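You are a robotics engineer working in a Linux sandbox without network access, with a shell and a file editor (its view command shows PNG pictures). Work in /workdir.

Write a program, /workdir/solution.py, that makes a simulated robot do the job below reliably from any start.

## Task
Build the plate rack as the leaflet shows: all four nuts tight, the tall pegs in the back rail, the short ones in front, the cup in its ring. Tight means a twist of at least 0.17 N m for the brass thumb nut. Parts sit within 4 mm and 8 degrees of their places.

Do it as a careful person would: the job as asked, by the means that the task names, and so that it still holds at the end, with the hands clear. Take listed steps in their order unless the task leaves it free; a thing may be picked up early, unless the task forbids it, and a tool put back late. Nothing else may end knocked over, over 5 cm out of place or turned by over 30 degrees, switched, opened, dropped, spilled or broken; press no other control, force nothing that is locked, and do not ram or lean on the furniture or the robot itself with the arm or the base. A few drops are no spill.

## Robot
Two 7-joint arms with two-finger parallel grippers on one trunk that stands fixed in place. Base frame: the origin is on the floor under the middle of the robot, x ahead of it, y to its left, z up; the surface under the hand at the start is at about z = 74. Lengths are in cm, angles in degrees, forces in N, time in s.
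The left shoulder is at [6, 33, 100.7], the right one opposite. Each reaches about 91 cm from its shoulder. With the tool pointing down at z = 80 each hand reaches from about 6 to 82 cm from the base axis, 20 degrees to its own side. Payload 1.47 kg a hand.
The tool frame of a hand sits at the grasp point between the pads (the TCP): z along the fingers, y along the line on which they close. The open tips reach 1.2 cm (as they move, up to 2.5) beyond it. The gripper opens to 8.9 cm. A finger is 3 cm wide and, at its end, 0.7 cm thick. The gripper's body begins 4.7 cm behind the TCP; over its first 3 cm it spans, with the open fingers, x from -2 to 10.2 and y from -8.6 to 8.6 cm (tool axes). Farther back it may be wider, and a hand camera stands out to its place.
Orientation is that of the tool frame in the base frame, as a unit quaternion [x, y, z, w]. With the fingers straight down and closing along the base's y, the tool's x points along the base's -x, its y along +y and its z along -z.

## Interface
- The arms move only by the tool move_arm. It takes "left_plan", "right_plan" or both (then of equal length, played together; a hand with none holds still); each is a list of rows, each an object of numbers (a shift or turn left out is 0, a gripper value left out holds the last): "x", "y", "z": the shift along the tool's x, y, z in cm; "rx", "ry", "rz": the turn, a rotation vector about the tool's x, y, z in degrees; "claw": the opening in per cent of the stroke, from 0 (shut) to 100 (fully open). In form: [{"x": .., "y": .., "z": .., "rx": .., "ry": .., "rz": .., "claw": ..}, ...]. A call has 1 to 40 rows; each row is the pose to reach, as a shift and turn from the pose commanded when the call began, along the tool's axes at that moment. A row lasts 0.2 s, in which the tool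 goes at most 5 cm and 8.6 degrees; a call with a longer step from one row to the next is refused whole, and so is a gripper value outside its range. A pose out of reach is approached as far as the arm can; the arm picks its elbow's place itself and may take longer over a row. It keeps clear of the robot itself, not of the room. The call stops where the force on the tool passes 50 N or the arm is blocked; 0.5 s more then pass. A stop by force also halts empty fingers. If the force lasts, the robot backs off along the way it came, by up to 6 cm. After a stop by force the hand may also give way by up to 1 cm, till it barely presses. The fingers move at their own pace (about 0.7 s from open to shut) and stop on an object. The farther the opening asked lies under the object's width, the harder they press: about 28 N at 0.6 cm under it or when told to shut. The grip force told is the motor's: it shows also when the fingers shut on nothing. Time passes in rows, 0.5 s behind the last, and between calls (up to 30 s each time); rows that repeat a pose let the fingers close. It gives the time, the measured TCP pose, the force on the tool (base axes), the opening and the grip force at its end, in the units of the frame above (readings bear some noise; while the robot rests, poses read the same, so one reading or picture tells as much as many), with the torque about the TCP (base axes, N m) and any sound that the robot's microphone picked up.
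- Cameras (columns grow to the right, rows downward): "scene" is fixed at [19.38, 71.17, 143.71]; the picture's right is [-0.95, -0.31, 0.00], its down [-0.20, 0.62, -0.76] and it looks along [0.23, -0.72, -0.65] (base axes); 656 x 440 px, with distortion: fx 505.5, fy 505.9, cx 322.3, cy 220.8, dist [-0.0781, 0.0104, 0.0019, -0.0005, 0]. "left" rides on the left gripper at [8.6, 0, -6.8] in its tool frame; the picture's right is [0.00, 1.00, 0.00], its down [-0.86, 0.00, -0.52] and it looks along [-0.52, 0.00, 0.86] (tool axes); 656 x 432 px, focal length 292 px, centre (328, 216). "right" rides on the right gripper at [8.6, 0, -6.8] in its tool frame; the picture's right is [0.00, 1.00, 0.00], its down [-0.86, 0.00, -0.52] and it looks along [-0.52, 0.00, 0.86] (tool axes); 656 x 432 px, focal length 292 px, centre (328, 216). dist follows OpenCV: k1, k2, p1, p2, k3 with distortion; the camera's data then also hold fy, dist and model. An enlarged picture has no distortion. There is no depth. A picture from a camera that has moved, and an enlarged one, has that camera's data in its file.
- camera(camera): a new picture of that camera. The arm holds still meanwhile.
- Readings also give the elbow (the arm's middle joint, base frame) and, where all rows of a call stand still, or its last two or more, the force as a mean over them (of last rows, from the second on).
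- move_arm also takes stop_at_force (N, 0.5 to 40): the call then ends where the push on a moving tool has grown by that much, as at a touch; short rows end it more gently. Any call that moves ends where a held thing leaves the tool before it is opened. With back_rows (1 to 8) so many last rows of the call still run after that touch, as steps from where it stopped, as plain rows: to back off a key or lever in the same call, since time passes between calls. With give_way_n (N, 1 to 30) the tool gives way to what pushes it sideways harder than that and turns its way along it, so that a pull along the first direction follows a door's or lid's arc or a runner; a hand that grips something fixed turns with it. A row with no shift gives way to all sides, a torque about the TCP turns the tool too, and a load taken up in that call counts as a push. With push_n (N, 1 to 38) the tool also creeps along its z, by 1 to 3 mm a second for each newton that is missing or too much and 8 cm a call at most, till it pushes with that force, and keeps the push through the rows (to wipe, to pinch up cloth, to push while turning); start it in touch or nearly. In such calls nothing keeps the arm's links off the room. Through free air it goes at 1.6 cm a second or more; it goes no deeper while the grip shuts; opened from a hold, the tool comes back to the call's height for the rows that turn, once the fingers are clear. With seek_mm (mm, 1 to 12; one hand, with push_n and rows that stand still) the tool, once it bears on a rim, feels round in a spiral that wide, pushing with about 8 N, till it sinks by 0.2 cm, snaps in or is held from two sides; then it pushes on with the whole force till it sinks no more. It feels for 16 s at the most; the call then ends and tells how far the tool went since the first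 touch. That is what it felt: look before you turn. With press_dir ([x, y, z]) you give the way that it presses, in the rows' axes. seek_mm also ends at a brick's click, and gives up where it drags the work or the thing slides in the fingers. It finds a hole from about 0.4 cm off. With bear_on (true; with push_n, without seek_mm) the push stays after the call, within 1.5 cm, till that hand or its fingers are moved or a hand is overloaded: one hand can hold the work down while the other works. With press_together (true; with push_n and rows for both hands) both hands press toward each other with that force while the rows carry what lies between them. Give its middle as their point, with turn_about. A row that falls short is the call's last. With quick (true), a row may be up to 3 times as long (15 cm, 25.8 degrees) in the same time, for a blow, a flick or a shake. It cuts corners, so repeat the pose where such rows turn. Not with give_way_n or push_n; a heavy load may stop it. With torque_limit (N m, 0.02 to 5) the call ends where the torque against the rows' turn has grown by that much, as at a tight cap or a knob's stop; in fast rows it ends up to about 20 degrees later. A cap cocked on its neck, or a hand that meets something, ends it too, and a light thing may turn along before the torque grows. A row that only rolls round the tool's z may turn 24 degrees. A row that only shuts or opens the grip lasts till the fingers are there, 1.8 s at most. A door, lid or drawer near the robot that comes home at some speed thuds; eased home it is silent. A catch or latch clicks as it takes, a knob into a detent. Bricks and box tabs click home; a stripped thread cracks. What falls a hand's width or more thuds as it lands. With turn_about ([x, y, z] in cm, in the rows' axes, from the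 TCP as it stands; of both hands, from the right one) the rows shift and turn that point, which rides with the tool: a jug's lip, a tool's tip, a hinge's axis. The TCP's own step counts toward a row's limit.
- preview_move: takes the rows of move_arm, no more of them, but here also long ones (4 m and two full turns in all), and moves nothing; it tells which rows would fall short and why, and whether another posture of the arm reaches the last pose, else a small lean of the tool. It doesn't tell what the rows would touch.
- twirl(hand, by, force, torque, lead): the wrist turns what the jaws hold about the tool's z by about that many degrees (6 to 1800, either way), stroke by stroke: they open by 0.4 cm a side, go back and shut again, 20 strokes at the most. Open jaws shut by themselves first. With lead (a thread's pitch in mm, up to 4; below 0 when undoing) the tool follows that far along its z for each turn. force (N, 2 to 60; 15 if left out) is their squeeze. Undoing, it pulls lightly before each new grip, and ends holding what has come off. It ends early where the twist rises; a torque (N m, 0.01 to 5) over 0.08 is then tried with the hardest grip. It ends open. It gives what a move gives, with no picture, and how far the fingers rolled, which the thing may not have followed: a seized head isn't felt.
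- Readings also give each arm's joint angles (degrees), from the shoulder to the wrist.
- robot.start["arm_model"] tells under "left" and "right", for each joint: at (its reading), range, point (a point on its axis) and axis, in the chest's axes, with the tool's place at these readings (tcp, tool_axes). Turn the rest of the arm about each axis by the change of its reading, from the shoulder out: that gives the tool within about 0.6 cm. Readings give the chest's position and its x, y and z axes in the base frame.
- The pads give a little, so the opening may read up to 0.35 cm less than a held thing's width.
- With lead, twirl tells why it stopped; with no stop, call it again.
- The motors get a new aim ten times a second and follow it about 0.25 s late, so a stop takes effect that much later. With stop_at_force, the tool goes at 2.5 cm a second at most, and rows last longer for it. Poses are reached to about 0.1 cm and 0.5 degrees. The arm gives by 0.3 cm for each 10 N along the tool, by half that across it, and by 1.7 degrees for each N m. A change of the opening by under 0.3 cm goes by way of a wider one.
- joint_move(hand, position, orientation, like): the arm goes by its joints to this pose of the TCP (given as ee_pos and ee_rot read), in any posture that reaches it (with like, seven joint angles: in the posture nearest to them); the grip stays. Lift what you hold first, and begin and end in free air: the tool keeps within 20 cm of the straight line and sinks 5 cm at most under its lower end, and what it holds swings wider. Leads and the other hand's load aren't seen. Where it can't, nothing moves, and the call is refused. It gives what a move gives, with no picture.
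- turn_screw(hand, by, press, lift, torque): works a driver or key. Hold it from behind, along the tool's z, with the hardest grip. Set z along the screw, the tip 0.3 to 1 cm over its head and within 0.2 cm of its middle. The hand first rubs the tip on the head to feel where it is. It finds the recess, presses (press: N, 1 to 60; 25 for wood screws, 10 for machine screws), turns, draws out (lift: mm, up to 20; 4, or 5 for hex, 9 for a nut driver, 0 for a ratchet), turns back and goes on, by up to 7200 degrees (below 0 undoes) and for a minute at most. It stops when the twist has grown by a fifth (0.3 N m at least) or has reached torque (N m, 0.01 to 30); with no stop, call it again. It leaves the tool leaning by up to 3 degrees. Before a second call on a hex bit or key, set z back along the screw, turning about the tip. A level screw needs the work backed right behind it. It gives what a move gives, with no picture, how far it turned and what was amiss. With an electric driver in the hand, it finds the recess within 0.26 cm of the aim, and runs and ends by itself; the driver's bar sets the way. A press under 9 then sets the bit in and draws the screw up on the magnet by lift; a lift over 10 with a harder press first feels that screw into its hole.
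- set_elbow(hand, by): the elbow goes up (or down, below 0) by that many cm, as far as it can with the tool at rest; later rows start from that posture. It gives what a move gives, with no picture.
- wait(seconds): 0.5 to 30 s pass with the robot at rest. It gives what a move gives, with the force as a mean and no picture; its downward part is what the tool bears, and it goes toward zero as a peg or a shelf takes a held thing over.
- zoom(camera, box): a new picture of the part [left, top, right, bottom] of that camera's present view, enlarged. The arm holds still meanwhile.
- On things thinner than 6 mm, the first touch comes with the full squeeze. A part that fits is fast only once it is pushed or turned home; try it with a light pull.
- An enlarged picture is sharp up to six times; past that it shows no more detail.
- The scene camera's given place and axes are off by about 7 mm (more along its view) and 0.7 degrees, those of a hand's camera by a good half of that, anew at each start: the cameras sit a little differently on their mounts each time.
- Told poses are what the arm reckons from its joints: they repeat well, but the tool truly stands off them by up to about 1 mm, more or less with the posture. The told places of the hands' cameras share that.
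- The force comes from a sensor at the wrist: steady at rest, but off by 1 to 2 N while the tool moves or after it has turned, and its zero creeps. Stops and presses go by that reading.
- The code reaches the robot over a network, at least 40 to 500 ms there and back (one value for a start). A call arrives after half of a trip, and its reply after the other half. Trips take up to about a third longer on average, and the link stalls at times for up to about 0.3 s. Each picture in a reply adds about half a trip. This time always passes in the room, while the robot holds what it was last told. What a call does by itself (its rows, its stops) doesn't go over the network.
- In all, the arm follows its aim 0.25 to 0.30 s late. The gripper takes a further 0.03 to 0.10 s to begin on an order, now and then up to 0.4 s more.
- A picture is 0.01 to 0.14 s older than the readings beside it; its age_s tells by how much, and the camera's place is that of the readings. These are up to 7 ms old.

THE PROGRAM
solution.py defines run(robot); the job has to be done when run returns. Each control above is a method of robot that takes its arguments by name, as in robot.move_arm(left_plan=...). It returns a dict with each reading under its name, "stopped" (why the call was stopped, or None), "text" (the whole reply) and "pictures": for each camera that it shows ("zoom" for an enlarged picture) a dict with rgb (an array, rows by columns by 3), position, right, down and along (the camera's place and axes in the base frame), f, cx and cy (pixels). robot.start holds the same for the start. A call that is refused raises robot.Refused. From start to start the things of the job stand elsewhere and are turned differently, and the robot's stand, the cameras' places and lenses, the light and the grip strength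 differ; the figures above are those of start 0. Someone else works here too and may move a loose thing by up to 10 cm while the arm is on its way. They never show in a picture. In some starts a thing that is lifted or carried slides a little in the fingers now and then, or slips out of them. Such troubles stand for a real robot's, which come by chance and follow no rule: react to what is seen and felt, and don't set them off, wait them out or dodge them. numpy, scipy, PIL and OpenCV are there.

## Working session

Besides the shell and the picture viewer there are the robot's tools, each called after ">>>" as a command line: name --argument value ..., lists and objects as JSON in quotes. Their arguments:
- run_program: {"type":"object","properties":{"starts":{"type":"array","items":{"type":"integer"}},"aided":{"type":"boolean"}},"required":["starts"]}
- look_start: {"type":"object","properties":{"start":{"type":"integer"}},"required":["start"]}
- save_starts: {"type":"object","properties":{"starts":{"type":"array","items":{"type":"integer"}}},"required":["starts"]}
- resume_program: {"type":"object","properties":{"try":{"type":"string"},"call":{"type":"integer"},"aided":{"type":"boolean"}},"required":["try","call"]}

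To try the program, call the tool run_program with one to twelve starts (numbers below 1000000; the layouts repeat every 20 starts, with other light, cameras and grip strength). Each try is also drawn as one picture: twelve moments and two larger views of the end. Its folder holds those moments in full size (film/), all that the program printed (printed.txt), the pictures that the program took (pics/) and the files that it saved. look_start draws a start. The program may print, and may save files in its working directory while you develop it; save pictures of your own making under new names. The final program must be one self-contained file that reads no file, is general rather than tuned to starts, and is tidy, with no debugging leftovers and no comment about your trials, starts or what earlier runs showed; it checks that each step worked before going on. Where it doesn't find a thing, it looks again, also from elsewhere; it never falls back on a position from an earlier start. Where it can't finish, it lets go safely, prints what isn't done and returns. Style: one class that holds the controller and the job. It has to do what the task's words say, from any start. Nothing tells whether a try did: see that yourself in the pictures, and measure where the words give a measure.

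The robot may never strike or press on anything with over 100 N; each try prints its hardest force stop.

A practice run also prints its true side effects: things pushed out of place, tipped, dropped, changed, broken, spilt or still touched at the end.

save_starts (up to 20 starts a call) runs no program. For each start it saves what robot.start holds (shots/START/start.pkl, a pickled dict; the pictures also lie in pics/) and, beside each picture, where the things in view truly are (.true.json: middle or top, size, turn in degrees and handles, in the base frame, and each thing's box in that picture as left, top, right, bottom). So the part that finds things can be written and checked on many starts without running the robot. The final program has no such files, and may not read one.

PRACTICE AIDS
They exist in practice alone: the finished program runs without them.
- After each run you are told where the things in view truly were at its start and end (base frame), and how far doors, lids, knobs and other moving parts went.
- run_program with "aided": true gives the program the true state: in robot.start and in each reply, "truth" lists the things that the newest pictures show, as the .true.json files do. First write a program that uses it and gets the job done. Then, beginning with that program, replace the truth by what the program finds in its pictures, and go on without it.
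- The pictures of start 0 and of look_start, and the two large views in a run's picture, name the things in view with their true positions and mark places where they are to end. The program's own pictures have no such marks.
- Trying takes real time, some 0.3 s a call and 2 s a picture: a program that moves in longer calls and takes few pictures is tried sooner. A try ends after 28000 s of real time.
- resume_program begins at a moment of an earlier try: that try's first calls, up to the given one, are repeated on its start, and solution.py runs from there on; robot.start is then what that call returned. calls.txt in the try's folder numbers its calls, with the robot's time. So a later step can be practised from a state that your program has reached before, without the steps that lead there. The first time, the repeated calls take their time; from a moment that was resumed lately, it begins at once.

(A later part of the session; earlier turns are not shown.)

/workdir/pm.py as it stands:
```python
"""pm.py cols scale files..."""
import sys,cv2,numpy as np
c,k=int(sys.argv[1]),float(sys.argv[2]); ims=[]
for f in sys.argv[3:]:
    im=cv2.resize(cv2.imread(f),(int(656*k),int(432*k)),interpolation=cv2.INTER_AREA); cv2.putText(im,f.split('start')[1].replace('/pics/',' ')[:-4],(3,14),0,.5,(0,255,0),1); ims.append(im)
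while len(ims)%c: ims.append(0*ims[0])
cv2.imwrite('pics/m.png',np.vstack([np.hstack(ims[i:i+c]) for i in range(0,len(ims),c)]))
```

>>> run_program --starts '[183,184,185,186,187,188,189,190,191,192,193,194]'

```text
start 183: the program ran to its end; ended at 1304 s after 676 calls; force stops 0; side effects: none; picture: runs/028_start183/film.png
truly, at the start (base frame, cm): blue drip board middle [44.8, 16.4, 76.8], turned -90.0 degrees; notched bearer middle [43.8, 40.2, 75.0], turned 102.0 degrees; peg rail middle [26.3, 26.6, 75.0], turned -87.0 degrees; notched bearer middle [49.2, 48.5, 75.0], turned 77.0 degrees; peg rail middle [32.6, 17.4, 75.0], turned -88.0 degrees; short peg middle [55.0, -10.1, 77.9], turned -109.0 degrees; short peg middle [51.6, -8.9, 77.9], turned -109.0 degrees; short peg middle [48.2, -7.7, 77.9], turned -109.0 degrees; short peg middle [44.8, -6.6, 77.9], turned -109.0 degrees; short peg middle [41.4, -5.4, 77.9], turned -109.0 degrees; tall peg middle [53.2, -15.4, 80.1], turned -109.0 degrees; tall peg middle [49.8, -14.2, 80.1], turned -109.0 degrees; tall peg middle [46.4, -13.0, 80.1], turned -109.0 degrees; tall peg middle [43.0, -11.9, 80.1], turned -109.0 degrees; tall peg middle [39.6, -10.7, 80.1], turned -109.0 degrees; cutlery cup middle [33.2, 50.8, 78.5], turned -104.0 degrees
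truly, at the end (base frame, cm): blue drip board middle [44.3, 16.5, 76.8], turned -90.0 degrees; notched bearer middle [44.1, 9.3, 76.2], turned 90.0 degrees; peg rail middle [48.5, 20.5, 77.4], turned -91.0 degrees; notched bearer middle [44.4, 31.7, 76.2], turned 89.0 degrees; peg rail middle [40.1, 20.6, 77.4], turned -91.0 degrees; short peg middle [40.0, 13.8, 80.3], turned -135.0 degrees; short peg middle [40.0, 17.2, 80.3], turned -169.0 degrees; short peg middle [40.1, 20.6, 80.3], turned -170.0 degrees; short peg middle [40.1, 24.0, 80.3], turned 179.0 degrees; short peg middle [40.1, 27.4, 80.3], turned 179.0 degrees; tall peg middle [48.4, 13.7, 82.5], turned -150.0 degrees; tall peg middle [48.4, 17.0, 82.5], turned 180.0 degrees; tall peg middle [48.5, 20.5, 82.5], turned -170.0 degrees; tall peg middle [48.5, 23.9, 82.5], turned -170.0 degrees; tall peg middle [48.5, 27.3, 82.5], turned 179.0 degrees; cutlery cup middle [44.2, 2.9, 79.7], turned 166.0 degrees
Trying again: the nut slipped out of the fingers.
Trying again: the nut was not where it had been seen.
Trying again: the fingers did not get hold of the nut.
Trying again: the nut had to be turned upright first.
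Trying again: the nut had to be turned upright first.
The rack is built.

start 184: the program ran to its end; ended at 1290 s after 690 calls; force stops 0; side effects: none; picture: runs/028_start184/film.png
truly, at the start (base frame, cm): blue drip board middle [50.0, 8.9, 76.8], turned -93.0 degrees; notched bearer middle [48.7, 31.5, 75.0], turned -86.0 degrees; peg rail middle [32.3, 13.4, 75.0], turned -97.0 degrees; notched bearer middle [49.4, 41.8, 75.0], turned -84.0 degrees; peg rail middle [38.1, 10.7, 75.0], turned -91.0 degrees; short peg middle [57.8, -21.6, 77.9], turned -119.0 degrees; short peg middle [54.6, -19.9, 77.9], turned -119.0 degrees; short peg middle [51.5, -18.2, 77.9], turned -119.0 degrees; short peg middle [48.3, -16.4, 77.9], turned -119.0 degrees; short peg middle [45.2, -14.7, 77.9], turned -119.0 degrees; tall peg middle [55.1, -26.5, 80.1], turned -119.0 degrees; tall peg middle [52.0, -24.8, 80.1], turned -119.0 degrees; tall peg middle [48.8, -23.1, 80.1], turned -119.0 degrees; tall peg middle [45.6, -21.4, 80.1], turned -119.0 degrees; tall peg middle [42.5, -19.6, 80.1], turned -119.0 degrees; cutlery cup middle [35.9, 39.8, 78.5], turned -112.0 degrees
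truly, at the end (base frame, cm): blue drip board middle [50.0, 9.0, 76.8], turned -93.0 degrees; notched bearer middle [49.6, 1.8, 76.2], turned -93.0 degrees; peg rail middle [54.4, 12.7, 77.4], turned -93.0 degrees; notched bearer middle [50.9, 24.1, 76.2], turned -93.0 degrees; peg rail middle [46.1, 13.2, 77.4], turned -93.0 degrees; short peg middle [45.7, 6.4, 80.3], turned -4.0 degrees; short peg middle [45.9, 9.8, 80.3], turned -4.0 degrees; short peg middle [46.1, 13.2, 80.3], turned 177.0 degrees; short peg middle [46.3, 16.6, 80.3], turned -178.0 degrees; short peg middle [46.4, 20.0, 80.3], turned -170.0 degrees; tall peg middle [54.0, 5.9, 82.5], turned -16.0 degrees; tall peg middle [54.3, 9.3, 82.5], turned 6.0 degrees; tall peg middle [54.4, 12.7, 82.5], turned 153.0 degrees; tall peg middle [54.6, 16.1, 82.5], turned 177.0 degrees; tall peg middle [54.9, 19.5, 82.5], turned -173.0 degrees; cutlery cup middle [49.2, -4.6, 79.7], turned -131.0 degrees
Trying again: the nut slipped out of the fingers.
Trying again: the nut had to be turned upright first.
The rack is built.

start 185: the program ran to its end; ended at 1066 s after 628 calls; force stops 0; side effects: none; picture: runs/028_start185/film.png
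truly, at the start (base frame, cm): blue drip board middle [46.4, 15.5, 76.8], turned -95.0 degrees; notched bearer middle [48.1, 37.4, 75.0], turned -90.0 degrees; peg rail middle [26.5, 13.5, 75.0], turned -83.0 degrees; notched bearer middle [53.8, 45.6, 75.0], turned -89.0 degrees; peg rail middle [33.3, 13.1, 75.0], turned -90.0 degrees; short peg middle [51.6, -11.6, 77.9], turned -101.0 degrees; short peg middle [48.1, -10.9, 77.9], turned -101.0 degrees; short peg middle [44.5, -10.2, 77.9], turned -101.0 degrees; short peg middle [41.0, -9.5, 77.9], turned -101.0 degrees; short peg middle [37.5, -8.8, 77.9], turned -101.0 degrees; tall peg middle [50.5, -17.1, 80.1], turned -101.0 degrees; tall peg middle [47.0, -16.4, 80.1], turned -101.0 degrees; tall peg middle [43.5, -15.7, 80.1], turned -101.0 degrees; tall peg middle [39.9, -15.0, 80.1], turned -101.0 degrees; tall peg middle [36.4, -14.3, 80.1], turned -101.0 degrees; cutlery cup middle [30.4, 41.6, 78.5], turned -119.0 degrees
truly, at the end (base frame, cm): blue drip board middle [46.2, 15.6, 76.8], turned -96.0 degrees; notched bearer middle [45.5, 8.4, 76.2], turned -96.0 degrees; peg rail middle [50.8, 19.1, 77.4], turned -96.0 degrees; notched bearer middle [47.7, 30.7, 76.2], turned -95.0 degrees; peg rail middle [42.4, 20.0, 77.4], turned -96.0 degrees; short peg middle [41.7, 13.2, 80.3], turned -96.0 degrees; short peg middle [42.1, 16.6, 80.3], turned 175.0 degrees; short peg middle [42.4, 20.0, 80.3], turned 175.0 degrees; short peg middle [42.7, 23.4, 80.3], turned 175.0 degrees; short peg middle [43.0, 26.7, 80.3], turned 174.0 degrees; tall peg middle [50.1, 12.4, 82.5], turned -141.0 degrees; tall peg middle [50.4, 15.7, 82.5], turned 174.0 degrees; tall peg middle [50.8, 19.1, 82.5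], turned 175.0 degrees; tall peg middle [51.1, 22.5, 82.5], turned -161.0 degrees; tall peg middle [51.4, 25.9, 82.5], turned 164.0 degrees; cutlery cup middle [45.0, 2.1, 79.7], turned -140.0 degrees
The rack is built.

start 186: the program ran to its end; ended at 1133 s after 644 calls; force stops 0; side effects: none; picture: runs/028_start186/film.png
truly, at the start (base frame, cm): blue drip board middle [51.4, 6.6, 76.8], turned -91.0 degrees; notched bearer middle [48.5, 27.7, 75.0], turned -92.0 degrees; peg rail middle [30.2, 16.4, 75.0], turned -91.0 degrees; notched bearer middle [56.0, 37.8, 75.0], turned 101.0 degrees; peg rail middle [38.3, 9.8, 75.0], turned -99.0 degrees; short peg middle [56.0, -17.6, 77.9], turned -74.0 degrees; short peg middle [52.5, -18.6, 77.9], turned -74.0 degrees; short peg middle [49.1, -19.6, 77.9], turned -74.0 degrees; short peg middle [45.6, -20.5, 77.9], turned -74.0 degrees; short peg middle [42.1, -21.5, 77.9], turned -74.0 degrees; tall peg middle [57.5, -23.0, 80.1], turned -74.0 degrees; tall peg middle [54.0, -24.0, 80.1], turned -74.0 degrees; tall peg middle [50.6, -25.0, 80.1], turned -74.0 degrees; tall peg middle [47.1, -25.9, 80.1], turned -74.0 degrees; tall peg middle [43.7, -26.9, 80.1], turned -74.0 degrees; cutlery cup middle [39.2, 36.6, 78.5], turned -98.0 degrees
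truly, at the end (base frame, cm): blue drip board middle [51.3, 6.6, 76.8], turned -91.0 degrees; notched bearer middle [51.2, -0.5, 76.2], turned -91.0 degrees; peg rail middle [55.5, 10.6, 77.4], turned -91.0 degrees; notched bearer middle [51.5, 21.9, 76.2], turned 89.0 degrees; peg rail middle [47.2, 10.7, 77.4], turned -91.0 degrees; short peg middle [47.1, 3.9, 80.3], turned -1.0 degrees; short peg middle [47.1, 7.3, 80.3], turned -1.0 degrees; short peg middle [47.2, 10.7, 80.3], turned -1.0 degrees; short peg middle [47.2, 14.1, 80.3], turned 0.0 degrees; short peg middle [47.3, 17.5, 80.3], turned -1.0 degrees; tall peg middle [55.4, 3.8, 82.5], turned -1.0 degrees; tall peg middle [55.5, 7.2, 82.5], turned -1.0 degrees; tall peg middle [55.5, 10.6, 82.5], turned -1.0 degrees; tall peg middle [55.6, 14.0, 82.5], turned -106.0 degrees; tall peg middle [55.6, 17.4, 82.5], turned -106.0 degrees; cutlery cup middle [51.1, -6.9, 79.7], turned 171.0 degrees
The rack is built.

start 187: the program ran to its end; ended at 1181 s after 646 calls; force stops 0; side effects: none; picture: runs/028_start187/film.png
truly, at the start (base frame, cm): blue drip board middle [47.9, 7.4, 76.8], turned -89.0 degrees; notched bearer middle [60.1, 37.0, 75.0], turned 113.0 degrees; peg rail middle [27.8, 9.4, 75.0], turned -88.0 degrees; notched bearer middle [43.3, 35.1, 75.0], turned -18.0 degrees; peg rail middle [35.0, 10.9, 75.0], turned -88.0 degrees; short peg middle [50.5, -18.1, 77.9], turned -96.0 degrees; short peg middle [46.9, -17.7, 77.9], turned -96.0 degrees; short peg middle [43.4, -17.3, 77.9], turned -96.0 degrees; short peg middle [39.8, -16.9, 77.9], turned -96.0 degrees; short peg middle [36.2, -16.5, 77.9], turned -96.0 degrees; tall peg middle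 [49.9, -23.6, 80.1], turned -96.0 degrees; tall peg middle [46.3, -23.2, 80.1], turned -96.0 degrees; tall peg middle [42.7, -22.8, 80.1], turned -96.0 degrees; tall peg middle [39.2, -22.4, 80.1], turned -96.0 degrees; tall peg middle [35.6, -22.0, 80.1], turned -96.0 degrees; cutlery cup middle [29.6, 31.5, 78.5], turned 63.0 degrees
truly, at the end (base frame, cm): blue drip board middle [47.7, 7.3, 76.8], turned -89.0 degrees; notched bearer middle [47.5, 22.5, 76.2], turned 91.0 degrees; peg rail middle [51.9, 11.4, 77.4], turned -89.0 degrees; notched bearer middle [47.9, 0.1, 76.2], turned -89.0 degrees; peg rail middle [43.5, 11.2, 77.4], turned -89.0 degrees; short peg middle [43.6, 4.5, 80.3], turned 1.0 degrees; short peg middle [43.6, 7.9, 80.3], turned 1.0 degrees; short peg middle [43.5, 11.2, 80.3], turned 1.0 degrees; short peg middle [43.4, 14.6, 80.3], turned 1.0 degrees; short peg middle [43.4, 18.0, 80.3], turned 1.0 degrees; tall peg middle [52.0, 4.6, 82.5], turned 1.0 degrees; tall peg middle [51.9, 8.0, 82.5], turned 1.0 degrees; tall peg middle [51.9, 11.4, 82.5], turned -179.0 degrees; tall peg middle [51.8, 14.8, 82.5], turned -174.0 degrees; tall peg middle [51.7, 18.2, 82.5], turned -179.0 degrees; cutlery cup middle [48.0, -6.2, 79.7], turned 79.0 degrees
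The rack is built.

start 188: the program ran to its end; ended at 1226 s after 570 calls; force stops 0; side effects: dw basket was pushed out of place; dw filter was pushed out of place; picture: runs/028_start188/film.png
truly, at the start (base frame, cm): blue drip board middle [57.4, 20.5, 76.8], turned -87.0 degrees; notched bearer middle [56.9, 42.8, 75.0], turned -81.0 degrees; peg rail middle [35.7, 21.6, 75.0], turned -88.0 degrees; notched bearer middle [55.7, 50.3, 75.0], turned 93.0 degrees; peg rail middle [43.7, 16.7, 75.0], turned -85.0 degrees; short peg middle [59.1, -6.6, 77.9], turned -67.0 degrees; short peg middle [55.8, -8.1, 77.9], turned -67.0 degrees; short peg middle [52.5, -9.5, 77.9], turned -67.0 degrees; short peg middle [49.2, -10.9, 77.9], turned -67.0 degrees; short peg middle [45.9, -12.3, 77.9], turned -67.0 degrees; tall peg middle [61.3, -11.8, 80.1], turned -67.0 degrees; tall peg middle [58.0, -13.2, 80.1], turned -67.0 degrees; tall peg middle [54.7, -14.6, 80.1], turned -67.0 degrees; tall peg middle [51.4, -16.1, 80.1], turned -67.0 degrees; tall peg middle [48.1, -17.5, 80.1], turned -67.0 degrees; cutlery cup middle [44.6, 43.5, 78.5], turned -97.0 degrees
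truly, at the end (base frame, cm): blue drip board middle [57.3, 5.9, 76.8], turned -102.0 degrees; notched bearer middle [55.9, -1.1, 76.2], turned -102.0 degrees; peg rail middle [62.3, 9.0, 77.4], turned -102.0 degrees; notched bearer middle [60.4, 20.7, 76.2], turned 78.0 degrees; peg rail middle [54.1, 10.7, 77.4], turned -102.0 degrees; short peg middle [62.0, -26.0, 77.9], turned -67.0 degrees; short peg middle [58.7, -27.3, 77.9], turned -68.0 degrees; short peg middle [55.3, -28.6, 77.9], turned -66.0 degrees; short peg middle [51.9, -29.9, 77.9], turned -59.0 degrees; short peg middle [48.6, -31.3, 77.9], turned -61.0 degrees; tall peg middle [64.1, -31.2, 80.1], turned -66.0 degrees; tall peg middle [60.7, -32.5, 80.1], turned -66.0 degrees; tall peg middle [57.3, -33.9, 80.1], turned -67.0 degrees; tall peg middle [54.0, -35.2, 80.1], turned -70.0 degrees; tall peg middle [50.6, -36.5, 80.1], turned -72.0 degrees; cutlery cup middle [44.6, 43.5, 78.5], turned -97.0 degrees
Trying again: row 1 steps farther than a row can; nothing moved.
Trying again: the fingers did not get hold of the nut.
Trying again: the nut had to be drawn clear first.
Trying again: the fingers did not get hold of the nut.
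Trying again: the nut had to be drawn clear first.
Trying again: the nut slipped out of the fingers.
Trying again: the nut slipped out of the fingers.
Trying again: the nut slipped out of the fingers.
Trying again: the nut slipped out of the fingers.
Trying again: the nut slipped out of the fingers.
Trying again: the nut slipped out of the fingers.
Trying again: the nut slipped out of the fingers.
Stopped: a step went wrong time and again. Not done: nut, tall peg, tall peg, tall peg, tall peg, tall peg, short peg, short peg, short peg, short peg, short peg, cup

start 189: the program ran to its end; ended at 1231 s after 620 calls; force stops 0; side effects: none; picture: runs/028_start189/film.png
truly, at the start (base frame, cm): blue drip board middle [54.9, 16.3, 76.8], turned -91.0 degrees; notched bearer middle [55.2, 38.6, 75.0], turned -85.0 degrees; peg rail middle [38.8, 15.0, 75.0], turned -89.0 degrees; notched bearer middle [42.6, 46.1, 75.0], turned -115.0 degrees; peg rail middle [43.4, 11.5, 75.0], turned -89.0 degrees; short peg middle [67.5, -17.6, 77.9], turned -119.0 degrees; short peg middle [64.4, -15.9, 77.9], turned -119.0 degrees; short peg middle [61.2, -14.1, 77.9], turned -119.0 degrees; short peg middle [58.1, -12.4, 77.9], turned -119.0 degrees; short peg middle [55.0, -10.6, 77.9], turned -119.0 degrees; tall peg middle [64.8, -22.5, 80.1], turned -119.0 degrees; tall peg middle [61.7, -20.8, 80.1], turned -119.0 degrees; tall peg middle [58.5, -19.0, 80.1], turned -119.0 degrees; tall peg middle [55.4, -17.3, 80.1], turned -119.0 degrees; tall peg middle [52.2, -15.5, 80.1], turned -119.0 degrees; cutlery cup middle [38.2, 36.0, 78.5], turned -120.0 degrees
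truly, at the end (base frame, cm): blue drip board middle [54.8, 16.3, 76.8], turned -92.0 degrees; notched bearer middle [55.2, 31.4, 76.2], turned -92.0 degrees; peg rail middle [59.1, 20.1, 77.4], turned -92.0 degrees; notched bearer middle [54.6, 9.1, 76.2], turned -92.0 degrees; peg rail middle [50.8, 20.3, 77.4], turned -92.0 degrees; short peg middle [50.6, 13.5, 80.3], turned -91.0 degrees; short peg middle [50.7, 16.9, 80.3], turned -1.0 degrees; short peg middle [50.7, 20.4, 80.3], turned 177.0 degrees; short peg middle [50.8, 23.7, 80.3], turned 179.0 degrees; short peg middle [50.9, 27.1, 80.3], turned 179.0 degrees; tall peg middle [58.9, 13.3, 82.5], turned -2.0 degrees; tall peg middle [59.0, 16.7, 82.5], turned 178.0 degrees; tall peg middle [59.1, 20.1, 82.5], turned 179.0 degrees; tall peg middle [59.2, 23.5, 82.5], turned 178.0 degrees; tall peg middle [59.3, 26.9, 82.5], turned 178.0 degrees; cutlery cup middle [54.5, 2.7, 79.7], turned 148.0 degrees
The rack is built.

start 190: the program ran to its end; ended at 1151 s after 635 calls; force stops 0; side effects: none; picture: runs/028_start190/film.png
truly, at the start (base frame, cm): blue drip board middle [57.3, 2.0, 76.8], turned -91.0 degrees; notched bearer middle [56.1, 26.6, 75.0], turned -98.0 degrees; peg rail middle [34.6, -1.3, 75.0], turned -91.0 degrees; notched bearer middle [62.8, 34.5, 75.0], turned -92.0 degrees; peg rail middle [43.4, 6.3, 75.0], turned -76.0 degrees; short peg middle [66.9, -26.8, 77.9], turned -105.0 degrees; short peg middle [63.4, -25.9, 77.9], turned -105.0 degrees; short peg middle [59.9, -25.0, 77.9], turned -105.0 degrees; short peg middle [56.4, -24.1, 77.9], turned -105.0 degrees; short peg middle [52.9, -23.2, 77.9], turned -105.0 degrees; tall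 peg middle [65.5, -32.2, 80.1], turned -105.0 degrees; tall peg middle [62.0, -31.3, 80.1], turned -105.0 degrees; tall peg middle [58.5, -30.4, 80.1], turned -105.0 degrees; tall peg middle [55.0, -29.5, 80.1], turned -105.0 degrees; tall peg middle [51.5, -28.6, 80.1], turned -105.0 degrees; cutlery cup middle [41.0, 28.7, 78.5], turned 18.0 degrees
truly, at the end (base frame, cm): blue drip board middle [57.1, 2.0, 76.8], turned -91.0 degrees; notched bearer middle [57.0, -5.2, 76.2], turned -91.0 degrees; peg rail middle [52.9, 6.1, 77.4], turned -91.0 degrees; notched bearer middle [57.3, 17.2, 76.2], turned -91.0 degrees; peg rail middle [61.4, 6.0, 77.4], turned -91.0 degrees; short peg middle [52.8, -0.7, 80.3], turned 59.0 degrees; short peg middle [52.9, 2.7, 80.3], turned -1.0 degrees; short peg middle [52.9, 6.1, 80.3], turned -1.0 degrees; short peg middle [53.0, 9.5, 80.3], turned -1.0 degrees; short peg middle [53.0, 12.9, 80.3], turned -1.0 degrees; tall peg middle [61.2, -0.8, 82.5], turned -2.0 degrees; tall peg middle [61.3, 2.6, 82.5], turned -1.0 degrees; tall peg middle [61.4, 6.0, 82.5], turned -1.0 degrees; tall peg middle [61.4, 9.4, 82.5], turned -1.0 degrees; tall peg middle [61.5, 12.7, 82.5], turned -46.0 degrees; cutlery cup middle [56.9, -11.6, 79.7], turned 47.0 degrees
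The rack is built.

start 191: the program ran to its end; ended at 1232 s after 618 calls; force stops 0; side effects: none; picture: runs/028_start191/film.png
truly, at the start (base frame, cm): blue drip board middle [55.4, 11.5, 76.8], turned -88.0 degrees; notched bearer middle [53.1, 37.8, 75.0], turned -43.0 degrees; peg rail middle [35.3, 18.5, 75.0], turned -89.0 degrees; notched bearer middle [52.3, 47.5, 75.0], turned -96.0 degrees; peg rail middle [42.8, 16.8, 75.0], turned -85.0 degrees; short peg middle [60.6, -18.7, 77.9], turned -124.0 degrees; short peg middle [57.6, -16.7, 77.9], turned -124.0 degrees; short peg middle [54.6, -14.7, 77.9], turned -124.0 degrees; short peg middle [51.6, -12.7, 77.9], turned -124.0 degrees; short peg middle [48.6, -10.7, 77.9], turned -124.0 degrees; tall peg middle [57.5, -23.4, 80.1], turned -124.0 degrees; tall peg middle [54.5, -21.4, 80.1], turned -124.0 degrees; tall peg middle [51.5, -19.4, 80.1], turned -124.0 degrees; tall peg middle [48.5, -17.4, 80.1], turned -124.0 degrees; tall peg middle [45.5, -15.4, 80.1], turned -124.0 degrees; cutlery cup middle [38.2, 40.1, 78.5], turned 32.0 degrees
truly, at the end (base frame, cm): blue drip board middle [55.2, 11.5, 76.8], turned -88.0 degrees; notched bearer middle [55.5, 4.3, 76.2], turned -88.0 degrees; peg rail middle [59.3, 15.7, 77.4], turned -88.0 degrees; notched bearer middle [54.7, 26.7, 76.2], turned -88.0 degrees; peg rail middle [50.9, 15.5, 77.4], turned -88.0 degrees; short peg middle [51.1, 8.7, 80.3], turned 2.0 degrees; short peg middle [51.0, 12.1, 80.3], turned -178.0 degrees; short peg middle [50.9, 15.5, 80.3], turned -178.0 degrees; short peg middle [50.8, 18.8, 80.3], turned -172.0 degrees; short peg middle [50.7, 22.2, 80.3], turned -178.0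 degrees; tall peg middle [59.6, 8.8, 82.5], turned -164.0 degrees; tall peg middle [59.4, 12.2, 82.5], turned -178.0 degrees; tall peg middle [59.4, 15.7, 82.5], turned -168.0 degrees; tall peg middle [59.2, 19.0, 82.5], turned -178.0 degrees; tall peg middle [59.1, 22.4, 82.5], turned -178.0 degrees; cutlery cup middle [55.7, -2.0, 79.7], turned -56.0 degrees
Trying again: the fingers did not get hold of the rail.
The rack is built.

start 192: the program ran to its end; ended at 1265 s after 626 calls; force stops 0; side effects: none; picture: runs/028_start192/film.png
truly, at the start (base frame, cm): blue drip board middle [60.1, 10.0, 76.8], turned -88.0 degrees; notched bearer middle [74.4, 41.0, 75.0], turned 85.0 degrees; peg rail middle [40.5, 7.4, 75.0], turned -95.0 degrees; notched bearer middle [59.8, 34.4, 75.0], turned 79.0 degrees; peg rail middle [48.4, 8.4, 75.0], turned -91.0 degrees; short peg middle [68.5, -21.1, 77.9], turned -112.0 degrees; short peg middle [65.2, -19.7, 77.9], turned -112.0 degrees; short peg middle [61.9, -18.4, 77.9], turned -112.0 degrees; short peg middle [58.6, -17.0, 77.9], turned -112.0 degrees; short peg middle [55.2, -15.6, 77.9], turned -112.0 degrees; tall peg middle [66.4, -26.3, 80.1], turned -112.0 degrees; tall peg middle [63.1, -24.9, 80.1], turned -112.0 degrees; tall peg middle [59.8, -23.5, 80.1], turned -112.0 degrees; tall peg middle [56.4, -22.2, 80.1], turned -112.0 degrees; tall peg middle [53.1, -20.8, 80.1], turned -112.0 degrees; cutlery cup middle [45.4, 32.4, 78.5], turned 142.0 degrees
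truly, at the end (base frame, cm): blue drip board middle [59.4, 10.2, 76.8], turned -88.0 degrees; notched bearer middle [58.9, 25.4, 76.2], turned 92.0 degrees; peg rail middle [63.5, 14.3, 77.4], turned -88.0 degrees; notched bearer middle [59.6, 3.0, 76.2], turned 92.0 degrees; peg rail middle [55.1, 14.1, 77.4], turned -88.0 degrees; short peg middle [55.3, 7.2, 80.3], turned -43.0 degrees; short peg middle [55.2, 10.7, 80.3], turned 2.0 degrees; short peg middle [55.1, 14.1, 80.3], turned 2.0 degrees; short peg middle [54.9, 17.4, 80.3], turned -154.0 degrees; short peg middle [54.8, 20.8, 80.3], turned -178.0 degrees; tall peg middle [63.7, 7.5, 82.5], turned 1.0 degrees; tall peg middle [63.6, 10.9, 82.5], turned -16.0 degrees; tall peg middle [63.5, 14.3, 82.5], turned -164.0 degrees; tall peg middle [63.4, 17.7, 82.5], turned -178.0 degrees; tall peg middle [63.3, 21.1, 82.5], turned -178.0 degrees; cutlery cup middle [59.8, -3.4, 79.7], turned 32.0 degrees
Trying again: the cup slipped out of the fingers.
The rack is built.

start 193: the program ran to its end; ended at 1286 s after 636 calls; force stops 0; side effects: none; picture: runs/028_start193/film.png
truly, at the start (base frame, cm): blue drip board middle [55.5, 13.2, 76.8], turned -87.0 degrees; notched bearer middle [57.1, 36.1, 75.0], turned 90.0 degrees; peg rail middle [37.3, 16.7, 75.0], turned -94.0 degrees; notched bearer middle [66.9, 47.9, 75.0], turned -83.0 degrees; peg rail middle [42.9, 19.8, 75.0], turned -94.0 degrees; short peg middle [67.7, -15.9, 77.9], turned -109.0 degrees; short peg middle [64.3, -14.8, 77.9], turned -109.0 degrees; short peg middle [60.9, -13.6, 77.9], turned -109.0 degrees; short peg middle [57.5, -12.4, 77.9], turned -109.0 degrees; short peg middle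 [54.1, -11.2, 77.9], turned -109.0 degrees; tall peg middle [65.9, -21.2, 80.1], turned -109.0 degrees; tall peg middle [62.5, -20.1, 80.1], turned -109.0 degrees; tall peg middle [59.1, -18.9, 80.1], turned -109.0 degrees; tall peg middle [55.7, -17.7, 80.1], turned -109.0 degrees; tall peg middle [52.3, -16.5, 80.1], turned -109.0 degrees; cutlery cup middle [41.4, 41.0, 78.5], turned 16.0 degrees
truly, at the end (base frame, cm): blue drip board middle [55.5, 13.3, 76.8], turned -87.0 degrees; notched bearer middle [55.8, 6.2, 76.2], turned 93.0 degrees; peg rail middle [59.5, 17.5, 77.4], turned -87.0 degrees; notched bearer middle [54.7, 28.5, 76.2], turned -87.0 degrees; peg rail middle [51.1, 17.2, 77.4], turned -87.0 degrees; short peg middle [51.4, 10.4, 80.3], turned -119.0 degrees; short peg middle [51.3, 13.8, 80.3], turned 4.0 degrees; short peg middle [51.1, 17.2, 80.3], turned -176.0 degrees; short peg middle [51.0, 20.6, 80.3], turned -162.0 degrees; short peg middle [50.8, 24.0, 80.3], turned -177.0 degrees; tall peg middle [59.8, 10.7, 82.5], turned 8.0 degrees; tall peg middle [59.7, 14.1, 82.5], turned -174.0 degrees; tall peg middle [59.5, 17.5, 82.5], turned -177.0 degrees; tall peg middle [59.4, 20.9, 82.5], turned -170.0 degrees; tall peg middle [59.2, 24.3, 82.5], turned -177.0 degrees; cutlery cup middle [56.2, -0.2, 79.7], turned -72.0 degrees
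Trying again: the fingers did not get hold of the rail.
The rack is built.

start 194: the program ran to its end; ended at 1168 s after 619 calls; force stops 0; side effects: none; picture: runs/028_start194/film.png
truly, at the start (base frame, cm): blue drip board middle [46.3, 24.9, 76.8], turned -89.0 degrees; notched bearer middle [52.8, 52.3, 75.0], turned 77.0 degrees; peg rail middle [26.5, 24.2, 75.0], turned -97.0 degrees; notched bearer middle [35.3, 55.9, 75.0], turned 69.0 degrees; peg rail middle [33.7, 21.4, 75.0], turned -87.0 degrees; short peg middle [54.8, -0.6, 77.9], turned -64.0 degrees; short peg middle [51.5, -2.1, 77.9], turned -64.0 degrees; short peg middle [48.3, -3.7, 77.9], turned -64.0 degrees; short peg middle [45.1, -5.3, 77.9], turned -64.0 degrees; short peg middle [41.8, -6.8, 77.9], turned -64.0 degrees; tall peg middle [57.2, -5.6, 80.1], turned -64.0 degrees; tall peg middle [54.0, -7.2, 80.1], turned -64.0 degrees; tall peg middle [50.7, -8.7, 80.1], turned -64.0 degrees; tall peg middle [47.5, -10.3, 80.1], turned -64.0 degrees; tall peg middle [44.2, -11.9, 80.1], turned -64.0 degrees; cutlery cup middle [28.5, 47.5, 78.5], turned -89.0 degrees
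truly, at the end (base frame, cm): blue drip board middle [46.1, 24.8, 76.8], turned -89.0 degrees; notched bearer middle [45.8, 39.9, 76.2], turned 90.0 degrees; peg rail middle [50.2, 28.8, 77.4], turned -89.0 degrees; notched bearer middle [46.2, 17.6, 76.2], turned 91.0 degrees; peg rail middle [41.8, 28.7, 77.4], turned -89.0 degrees; short peg middle [42.0, 21.9, 80.3], turned -44.0 degrees; short peg middle [41.9, 25.3, 80.3], turned -164.0 degrees; short peg middle [41.9, 28.7, 80.3], turned 1.0 degrees; short peg middle [41.8, 32.1, 80.3], turned 1.0 degrees; short peg middle [41.7, 35.5, 80.3], turned 1.0 degrees; tall peg middle [50.3, 22.0, 82.5], turned -104.0 degrees; tall peg middle [50.3, 25.4, 82.5], turned -179.0 degrees; tall peg middle [50.2, 28.8, 82.5], turned 1.0 degrees; tall peg middle [50.1, 32.2, 82.5], turned 1.0 degrees; tall peg middle [50.1, 35.6, 82.5], turned 1.0 degrees; cutlery cup middle [46.3, 11.2, 79.7], turned -118.0 degrees
The rack is built.
```

View /workdir/runs/028_start188/film.png

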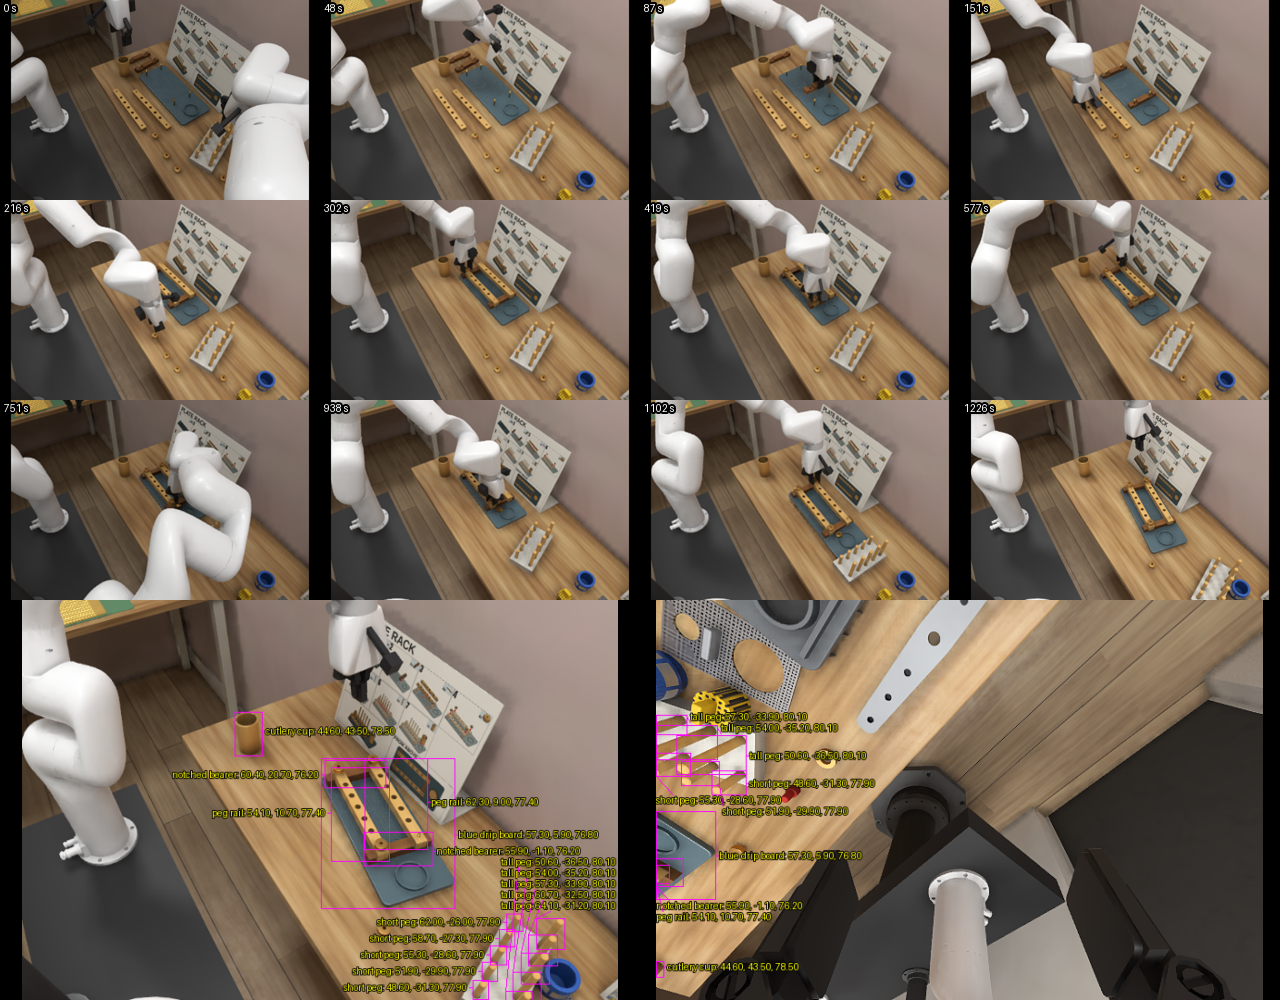

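```bash
cd /workdir && cp -r src src_028; awk '$1>290{printf "%s:%s:%s ",$1,$2,substr($4,1,1)}' runs/028_start188/calls.txt; echo; ls runs/028_start188/pics/*.png | xargs -n1 basename | sed 's/.png//' | awk -F_ '$1>140' | tr '\n' ' '
```

```text
291:563.7:m 292:564.9:m 293:566.8:m 294:568.0:m 295:570.5:m 296:571.7:m 297:573.6:m 298:574.8:m 299:577.4:m 300:578.5:m 301:580.6:m 302:581.8:m 303:584.3:m 304:585.5:m 305:587.5:m 306:588.7:m 307:591.3:m 308:592.4:m 309:595.2:m 310:597.1:m 311:599.7:m 312:600.9:m 313:603.2:m 314:604.4:m 315:606.9:m 316:608.1:m 317:610.0:m 318:611.2:m 319:613.7:m 320:614.9:m 321:616.9:m 322:618.0:m 323:620.5:m 324:621.7:m 325:623.6:m 326:624.8:m 327:627.4:m 328:628.5:m 329:630.6:m 330:631.7:m 331:634.3:m 332:635.4:m 333:637.4:m 334:638.5:m 335:641.1:m 336:642.3:m 337:643.5:m 338:645.1:m 339:647.0:m 340:648.2:m 341:650.6:m 342:651.8:m 343:653.7:m 344:653.9:z 345:658.2:m 346:662.4:m 347:663.8:m 348:667.3:m 349:671.9:j 350:677.5:m 351:678.7:s 352:678.9:c 353:682.0:m 354:682.2:c 355:685.3:m 356:685.5:c 357:688.6:m 358:688.8:c 359:691.2:m 360:696.0:m 361:696.2:z 362:698.3:m 363:700.6:m 364:702.0:m 365:707.6:m 366:707.8:z 367:708.1:c 368:710.8:m 369:713.5:m 370:713.7:z 371:715.2:m 372:717.9:m 373:718.9:m 374:720.0:m 375:723.1:m 376:724.6:m 377:724.8:c 378:732.8:m 379:733.0:z 380:735.5:m 381:735.7:z 382:747.3:m 383:749.6:m 384:749.9:z 385:751.3:m 386:754.7:m 387:758.1:m 388:759.6:m 389:759.8:c 390:767.6:m 391:767.8:z 392:770.3:m 393:770.5:z 394:782.7:m 395:788.8:m 396:790.5:m 397:796.3:m 398:802.2:m 399:807.2:m 400:809.6:m 401:812.1:m 402:814.1:m 403:814.3:c 404:821.6:m 405:821.8:z 406:824.3:m 407:824.5:z 408:836.3:m 409:841.7:m 410:843.2:m 411:848.8:m 412:851.2:m 413:851.4:z 414:852.9:m 415:857.1:m 416:860.9:m 417:862.4:m 418:862.6:c 419:869.7:m 420:869.9:z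 421:872.4:m 422:872.6:z 423:881.1:m 424:884.3:m 425:890.7:m 426:893.0:m 427:896.2:m 428:898.0:m 429:898.2:c 430:906.3:m 431:906.5:z 432:909.0:m 433:909.2:z 434:919.4:m 435:925.4:m 436:926.9:m 437:932.1:m 438:932.3:z 439:934.4:m 440:936.5:m 441:938.1:m 442:941.2:m 443:943.6:m 444:945.4:m 445:945.6:c 446:953.2:m 447:953.5:z 448:955.9:m 449:956.1:z 450:967.0:m 451:972.3:m 452:972.5:z 453:974.6:m 454:976.7:m 455:978.1:m 456:981.3:m 457:983.7:m 458:985.5:m 459:985.7:c 460:993.7:m 461:993.9:z 462:996.7:m 463:996.9:z 464:1007.6:m 465:1010.0:m 466:1010.2:z 467:1012.3:m 468:1014.5:m 469:1015.8:m 470:1019.4:m 471:1021.7:m 472:1023.5:m 473:1023.7:c 474:1031.1:m 475:1031.3:z 476:1033.8:m 477:1034.0:z 478:1043.5:m 479:1047.2:m 480:1047.5:z 481:1049.5:m 482:1051.7:m 483:1053.0:m 484:1057.0:m 485:1057.3:z 486:1057.6:c 487:1059.5:m 488:1059.7:z 489:1060.0:c 490:1062.3:m 491:1062.5:c 492:1064.5:m 493:1064.7:c 494:1067.0:m 495:1069.0:m 496:1070.7:m 497:1070.9:c 498:1078.1:m 499:1078.3:z 500:1080.8:m 501:1081.0:z 502:1090.7:m 503:1093.0:m 504:1093.3:z 505:1095.4:m 506:1097.5:m 507:1098.9:m 508:1101.5:m 509:1101.7:z 510:1102.4:c 511:1105.0:m 512:1105.2:z 513:1105.9:c 514:1108.3:m 515:1108.5:c 516:1110.4:m 517:1110.6:c 518:1113.7:m 519:1114.9:s 520:1115.1:c 521:1118.9:m 522:1119.1:c 523:1121.5:m 524:1123.5:m 525:1125.2:m 526:1125.4:c 527:1133.5:m 528:1133.8:z 529:1136.3:m 530:1136.5:z 531:1146.9:m 532:1151.7:m 533:1153.2:s 534:1154.8:j 535:1156.4:m 536:1160.4:m 537:1160.6:z 538:1162.7:m 539:1164.8:m 540:1166.2:m 541:1170.2:m 542:1170.4:z 543:1171.3:c 544:1173.8:m 545:1174.0:z 546:1174.9:c 547:1177.2:m 548:1177.4:c 549:1179.3:m 550:1179.5:c 551:1182.0:m 552:1184.0:m 553:1185.8:m 554:1186.0:c 555:1194.1:m 556:1194.3:z 557:1196.8:m 558:1197.1:z 559:1207.5:m 560:1211.3:m 561:1211.5:z 562:1213.6:m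 563:1215.8:m 564:1217.2:m 565:1221.2:m 566:1221.4:z 567:1221.7:c 568:1223.5:m 569:1225.4:m 
143_zoom 211_zoom 213_zoom 219_zoom 220_left 223_zoom 288_zoom 290_zoom 296_zoom 297_left 301_zoom 390_zoom 399_right 401_right 403_right 405_right 408_zoom 413_zoom 414_right 418_zoom 426_right 428_zoom 430_zoom 433_zoom 439_right 441_zoom 443_zoom 454_left 456_zoom 458_zoom 465_zoom 470_right 472_zoom 474_zoom 482_right 484_zoom 486_zoom 491_zoom 499_left 501_zoom 503_zoom 506_zoom 513_left 516_zoom 518_zoom 521_zoom 528_left 530_zoom 532_zoom 536_zoom 541_zoom 542_left 544_zoom 545_left 547_left 549_left 553_left 555_zoom 557_zoom 560_zoom 565_zoom 566_left 569_zoom 570_left 572_left 574_left 577_left 579_left 583_left 585_zoom 587_zoom 594_zoom 600_zoom 601_left 603_zoom 604_left 606_left 608_left 612_left 614_zoom 616_zoom 619_zoom 624_zoom 625_left 
```

```bash
cd /workdir && P=runs/028_start188/pics; python3 pm.py 5 .6 $(for n in 390 399 405 408 413 414 418 426 428 430 433 439 441 454 465 470 491 499 506 513 521 536 541 542 544; do ls $P/${n}_*.png; done)
```

```text
(no output)
```

View /workdir/pics/m.png

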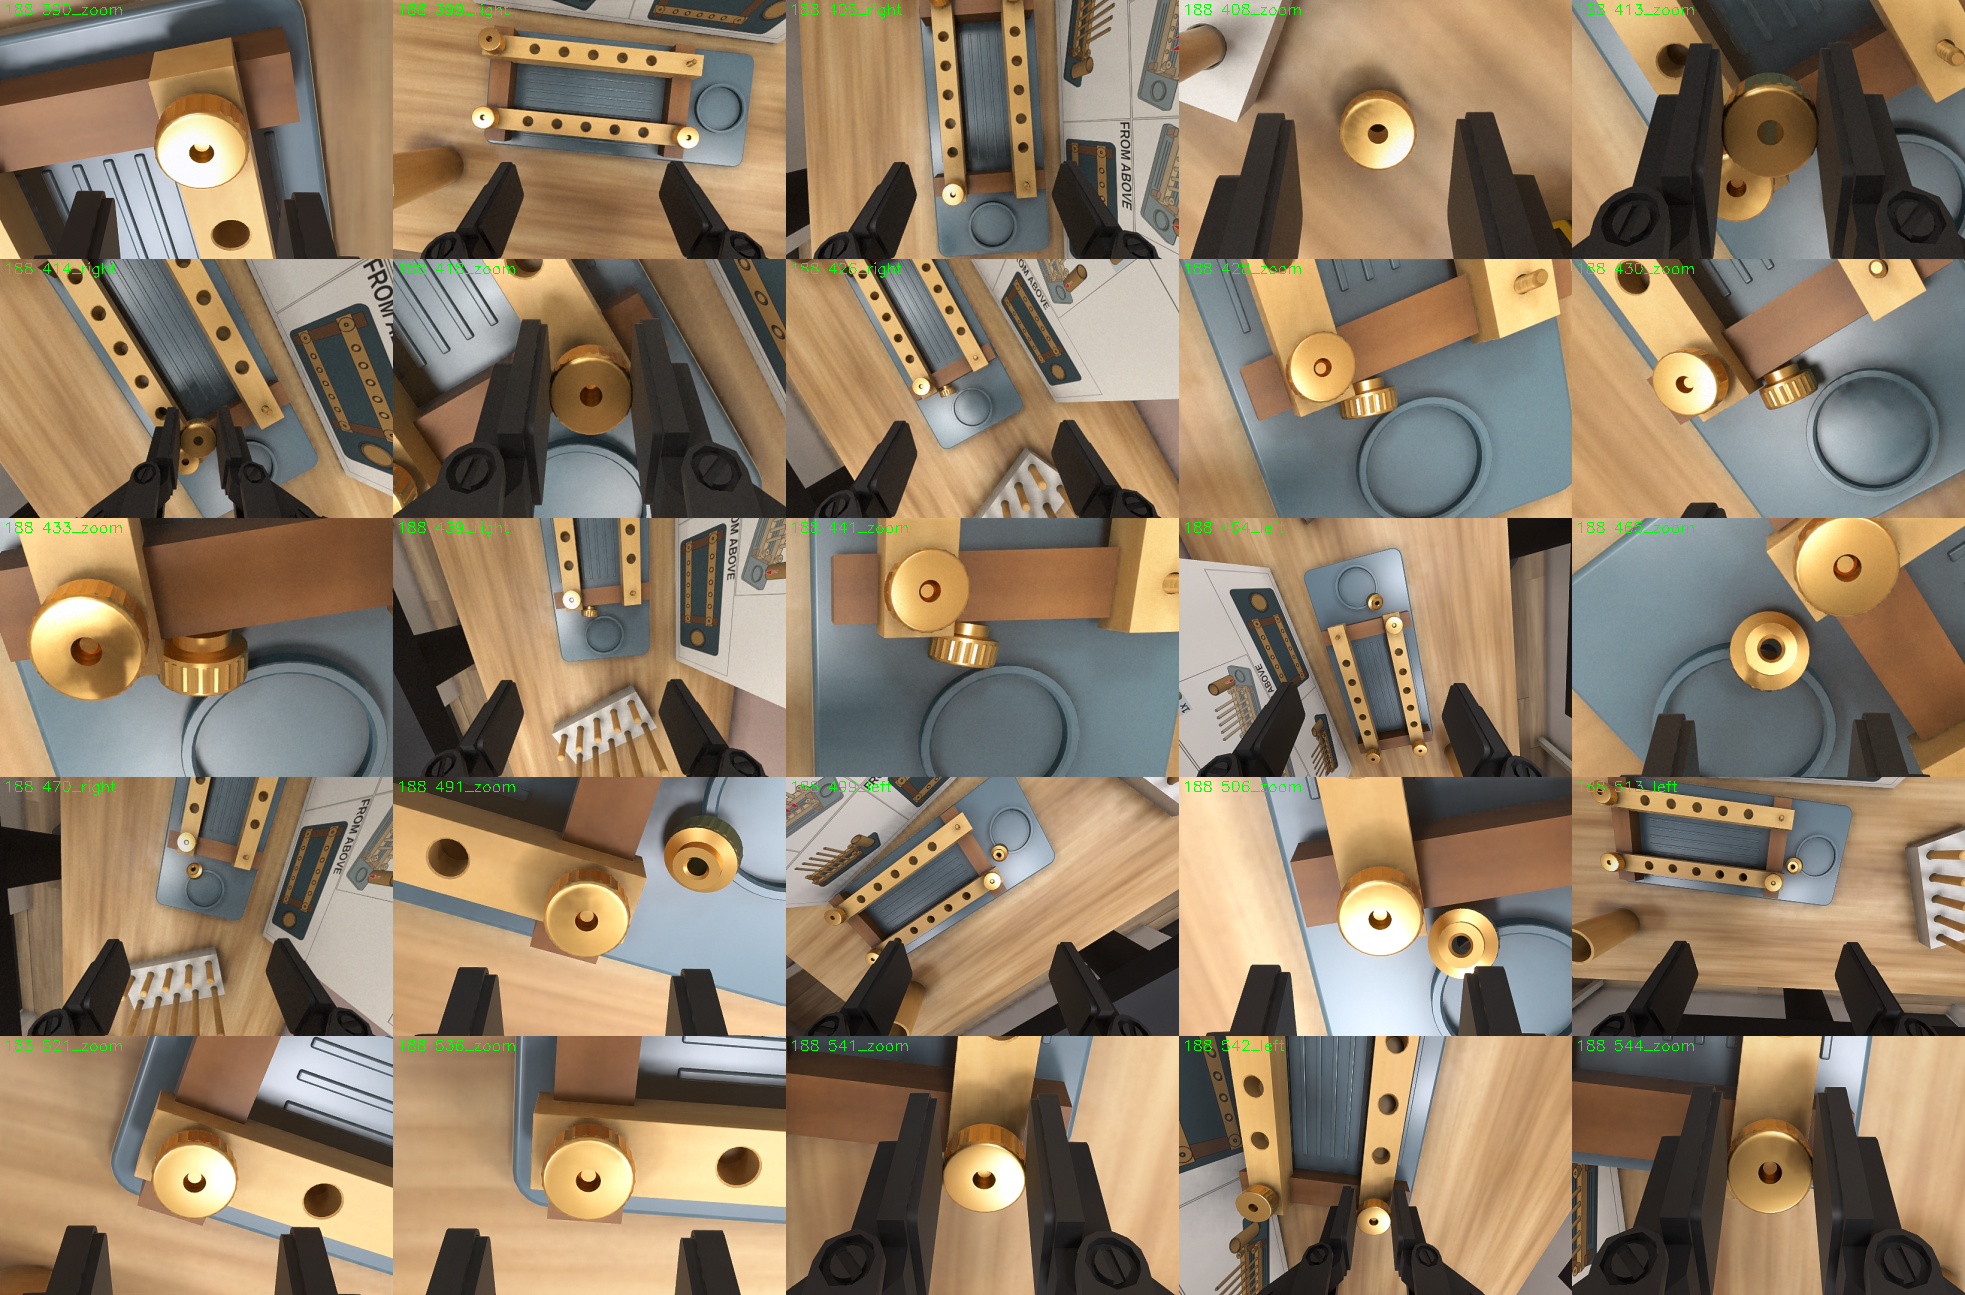

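```bash
cd /workdir && cat > solution.py <<'E'
import numpy as np
from scipy.spatial.transform import Rotation as R
def run(robot):
    s=robot.start
    T=R.from_quat(s['right_ee_rot']).as_matrix()
    print(s['time'], s['right_ee_pos'], 'yaw', np.degrees(np.arctan2(T[0,1],-T[1,1])).round(1), 'zaxis', np.degrees(T[:2,2]).round(2), s['right_opening'], s['right_joint angles'], s.get('stopped'), s['right_ft_force'], s['right_moment'])
    print(s['text'][:300])
E
```

```text
(no output)
```

>>> resume_program --try "028_start188" --call 372

```text
start 188: the program ran to its end; ended at 718 s after 0 calls; force stops 0; side effects: none; picture: runs/029_start188/film.png
truly, at the start (base frame, cm): blue drip board middle [57.4, 20.5, 76.8], turned -87.0 degrees; notched bearer middle [56.9, 42.8, 75.0], turned -81.0 degrees; peg rail middle [35.7, 21.6, 75.0], turned -88.0 degrees; notched bearer middle [55.7, 50.3, 75.0], turned 93.0 degrees; peg rail middle [43.7, 16.7, 75.0], turned -85.0 degrees; short peg middle [59.1, -6.6, 77.9], turned -67.0 degrees; short peg middle [55.8, -8.1, 77.9], turned -67.0 degrees; short peg middle [52.5, -9.5, 77.9], turned -67.0 degrees; short peg middle [49.2, -10.9, 77.9], turned -67.0 degrees; short peg middle [45.9, -12.3, 77.9], turned -67.0 degrees; tall peg middle [61.3, -11.8, 80.1], turned -67.0 degrees; tall peg middle [58.0, -13.2, 80.1], turned -67.0 degrees; tall peg middle [54.7, -14.6, 80.1], turned -67.0 degrees; tall peg middle [51.4, -16.1, 80.1], turned -67.0 degrees; tall peg middle [48.1, -17.5, 80.1], turned -67.0 degrees; cutlery cup middle [44.6, 43.5, 78.5], turned -97.0 degrees
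truly, at the end (base frame, cm): blue drip board middle [57.3, 20.5, 76.8], turned -88.0 degrees; notched bearer middle [57.7, 13.3, 76.2], turned -87.0 degrees; peg rail middle [61.4, 24.7, 77.4], turned -87.0 degrees; notched bearer middle [56.7, 35.6, 76.2], turned 92.0 degrees; peg rail middle [53.0, 24.3, 77.4], turned -87.0 degrees; short peg middle [59.1, -6.6, 77.9], turned -67.0 degrees; short peg middle [55.8, -8.1, 77.9], turned -67.0 degrees; short peg middle [52.5, -9.5, 77.9], turned -67.0 degrees; short peg middle [49.2, -10.9, 77.9], turned -67.0 degrees; short peg middle [45.9, -12.3, 77.9], turned -67.0 degrees; tall peg middle [61.3, -11.8, 80.1], turned -67.0 degrees; tall peg middle [58.0, -13.2, 80.1], turned -67.0 degrees; tall peg middle [54.7, -14.6, 80.1], turned -67.0 degrees; tall peg middle [51.4, -16.1, 80.1], turned -67.0 degrees; tall peg middle [48.1, -17.5, 80.1], turned -67.0 degrees; cutlery cup middle [44.6, 43.5, 78.5], turned -97.0 degrees
717.9 [61.71, 13.41, 81.96] yaw 62.5 zaxis [0.45 0.81] 3.23 [35.9, 78.6, 27.6, 17.2, -26.8, 85.2, -18.7] None [0.5, 0.4, 0.4] [-0.07, 0.08, 0.0]
time: 717.9
left_ee_pos: [31.91, 59.9, 105.98]
left_ee_rot: [0.92, 0.392, 0.0, -0.001]
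left_ft_force: [0.0, 0.1, -0.2]
left_mean force: [0.03, 0.25, -0.14]
left_moment: [-0.01, -0.02, 0.01]
left_opening: 3.33
left_finger_force: 0.0
left_joint angles: [-6.4, -25.2, -31.9, 121.9, -13.3, 80.0, 12.7]
le
```

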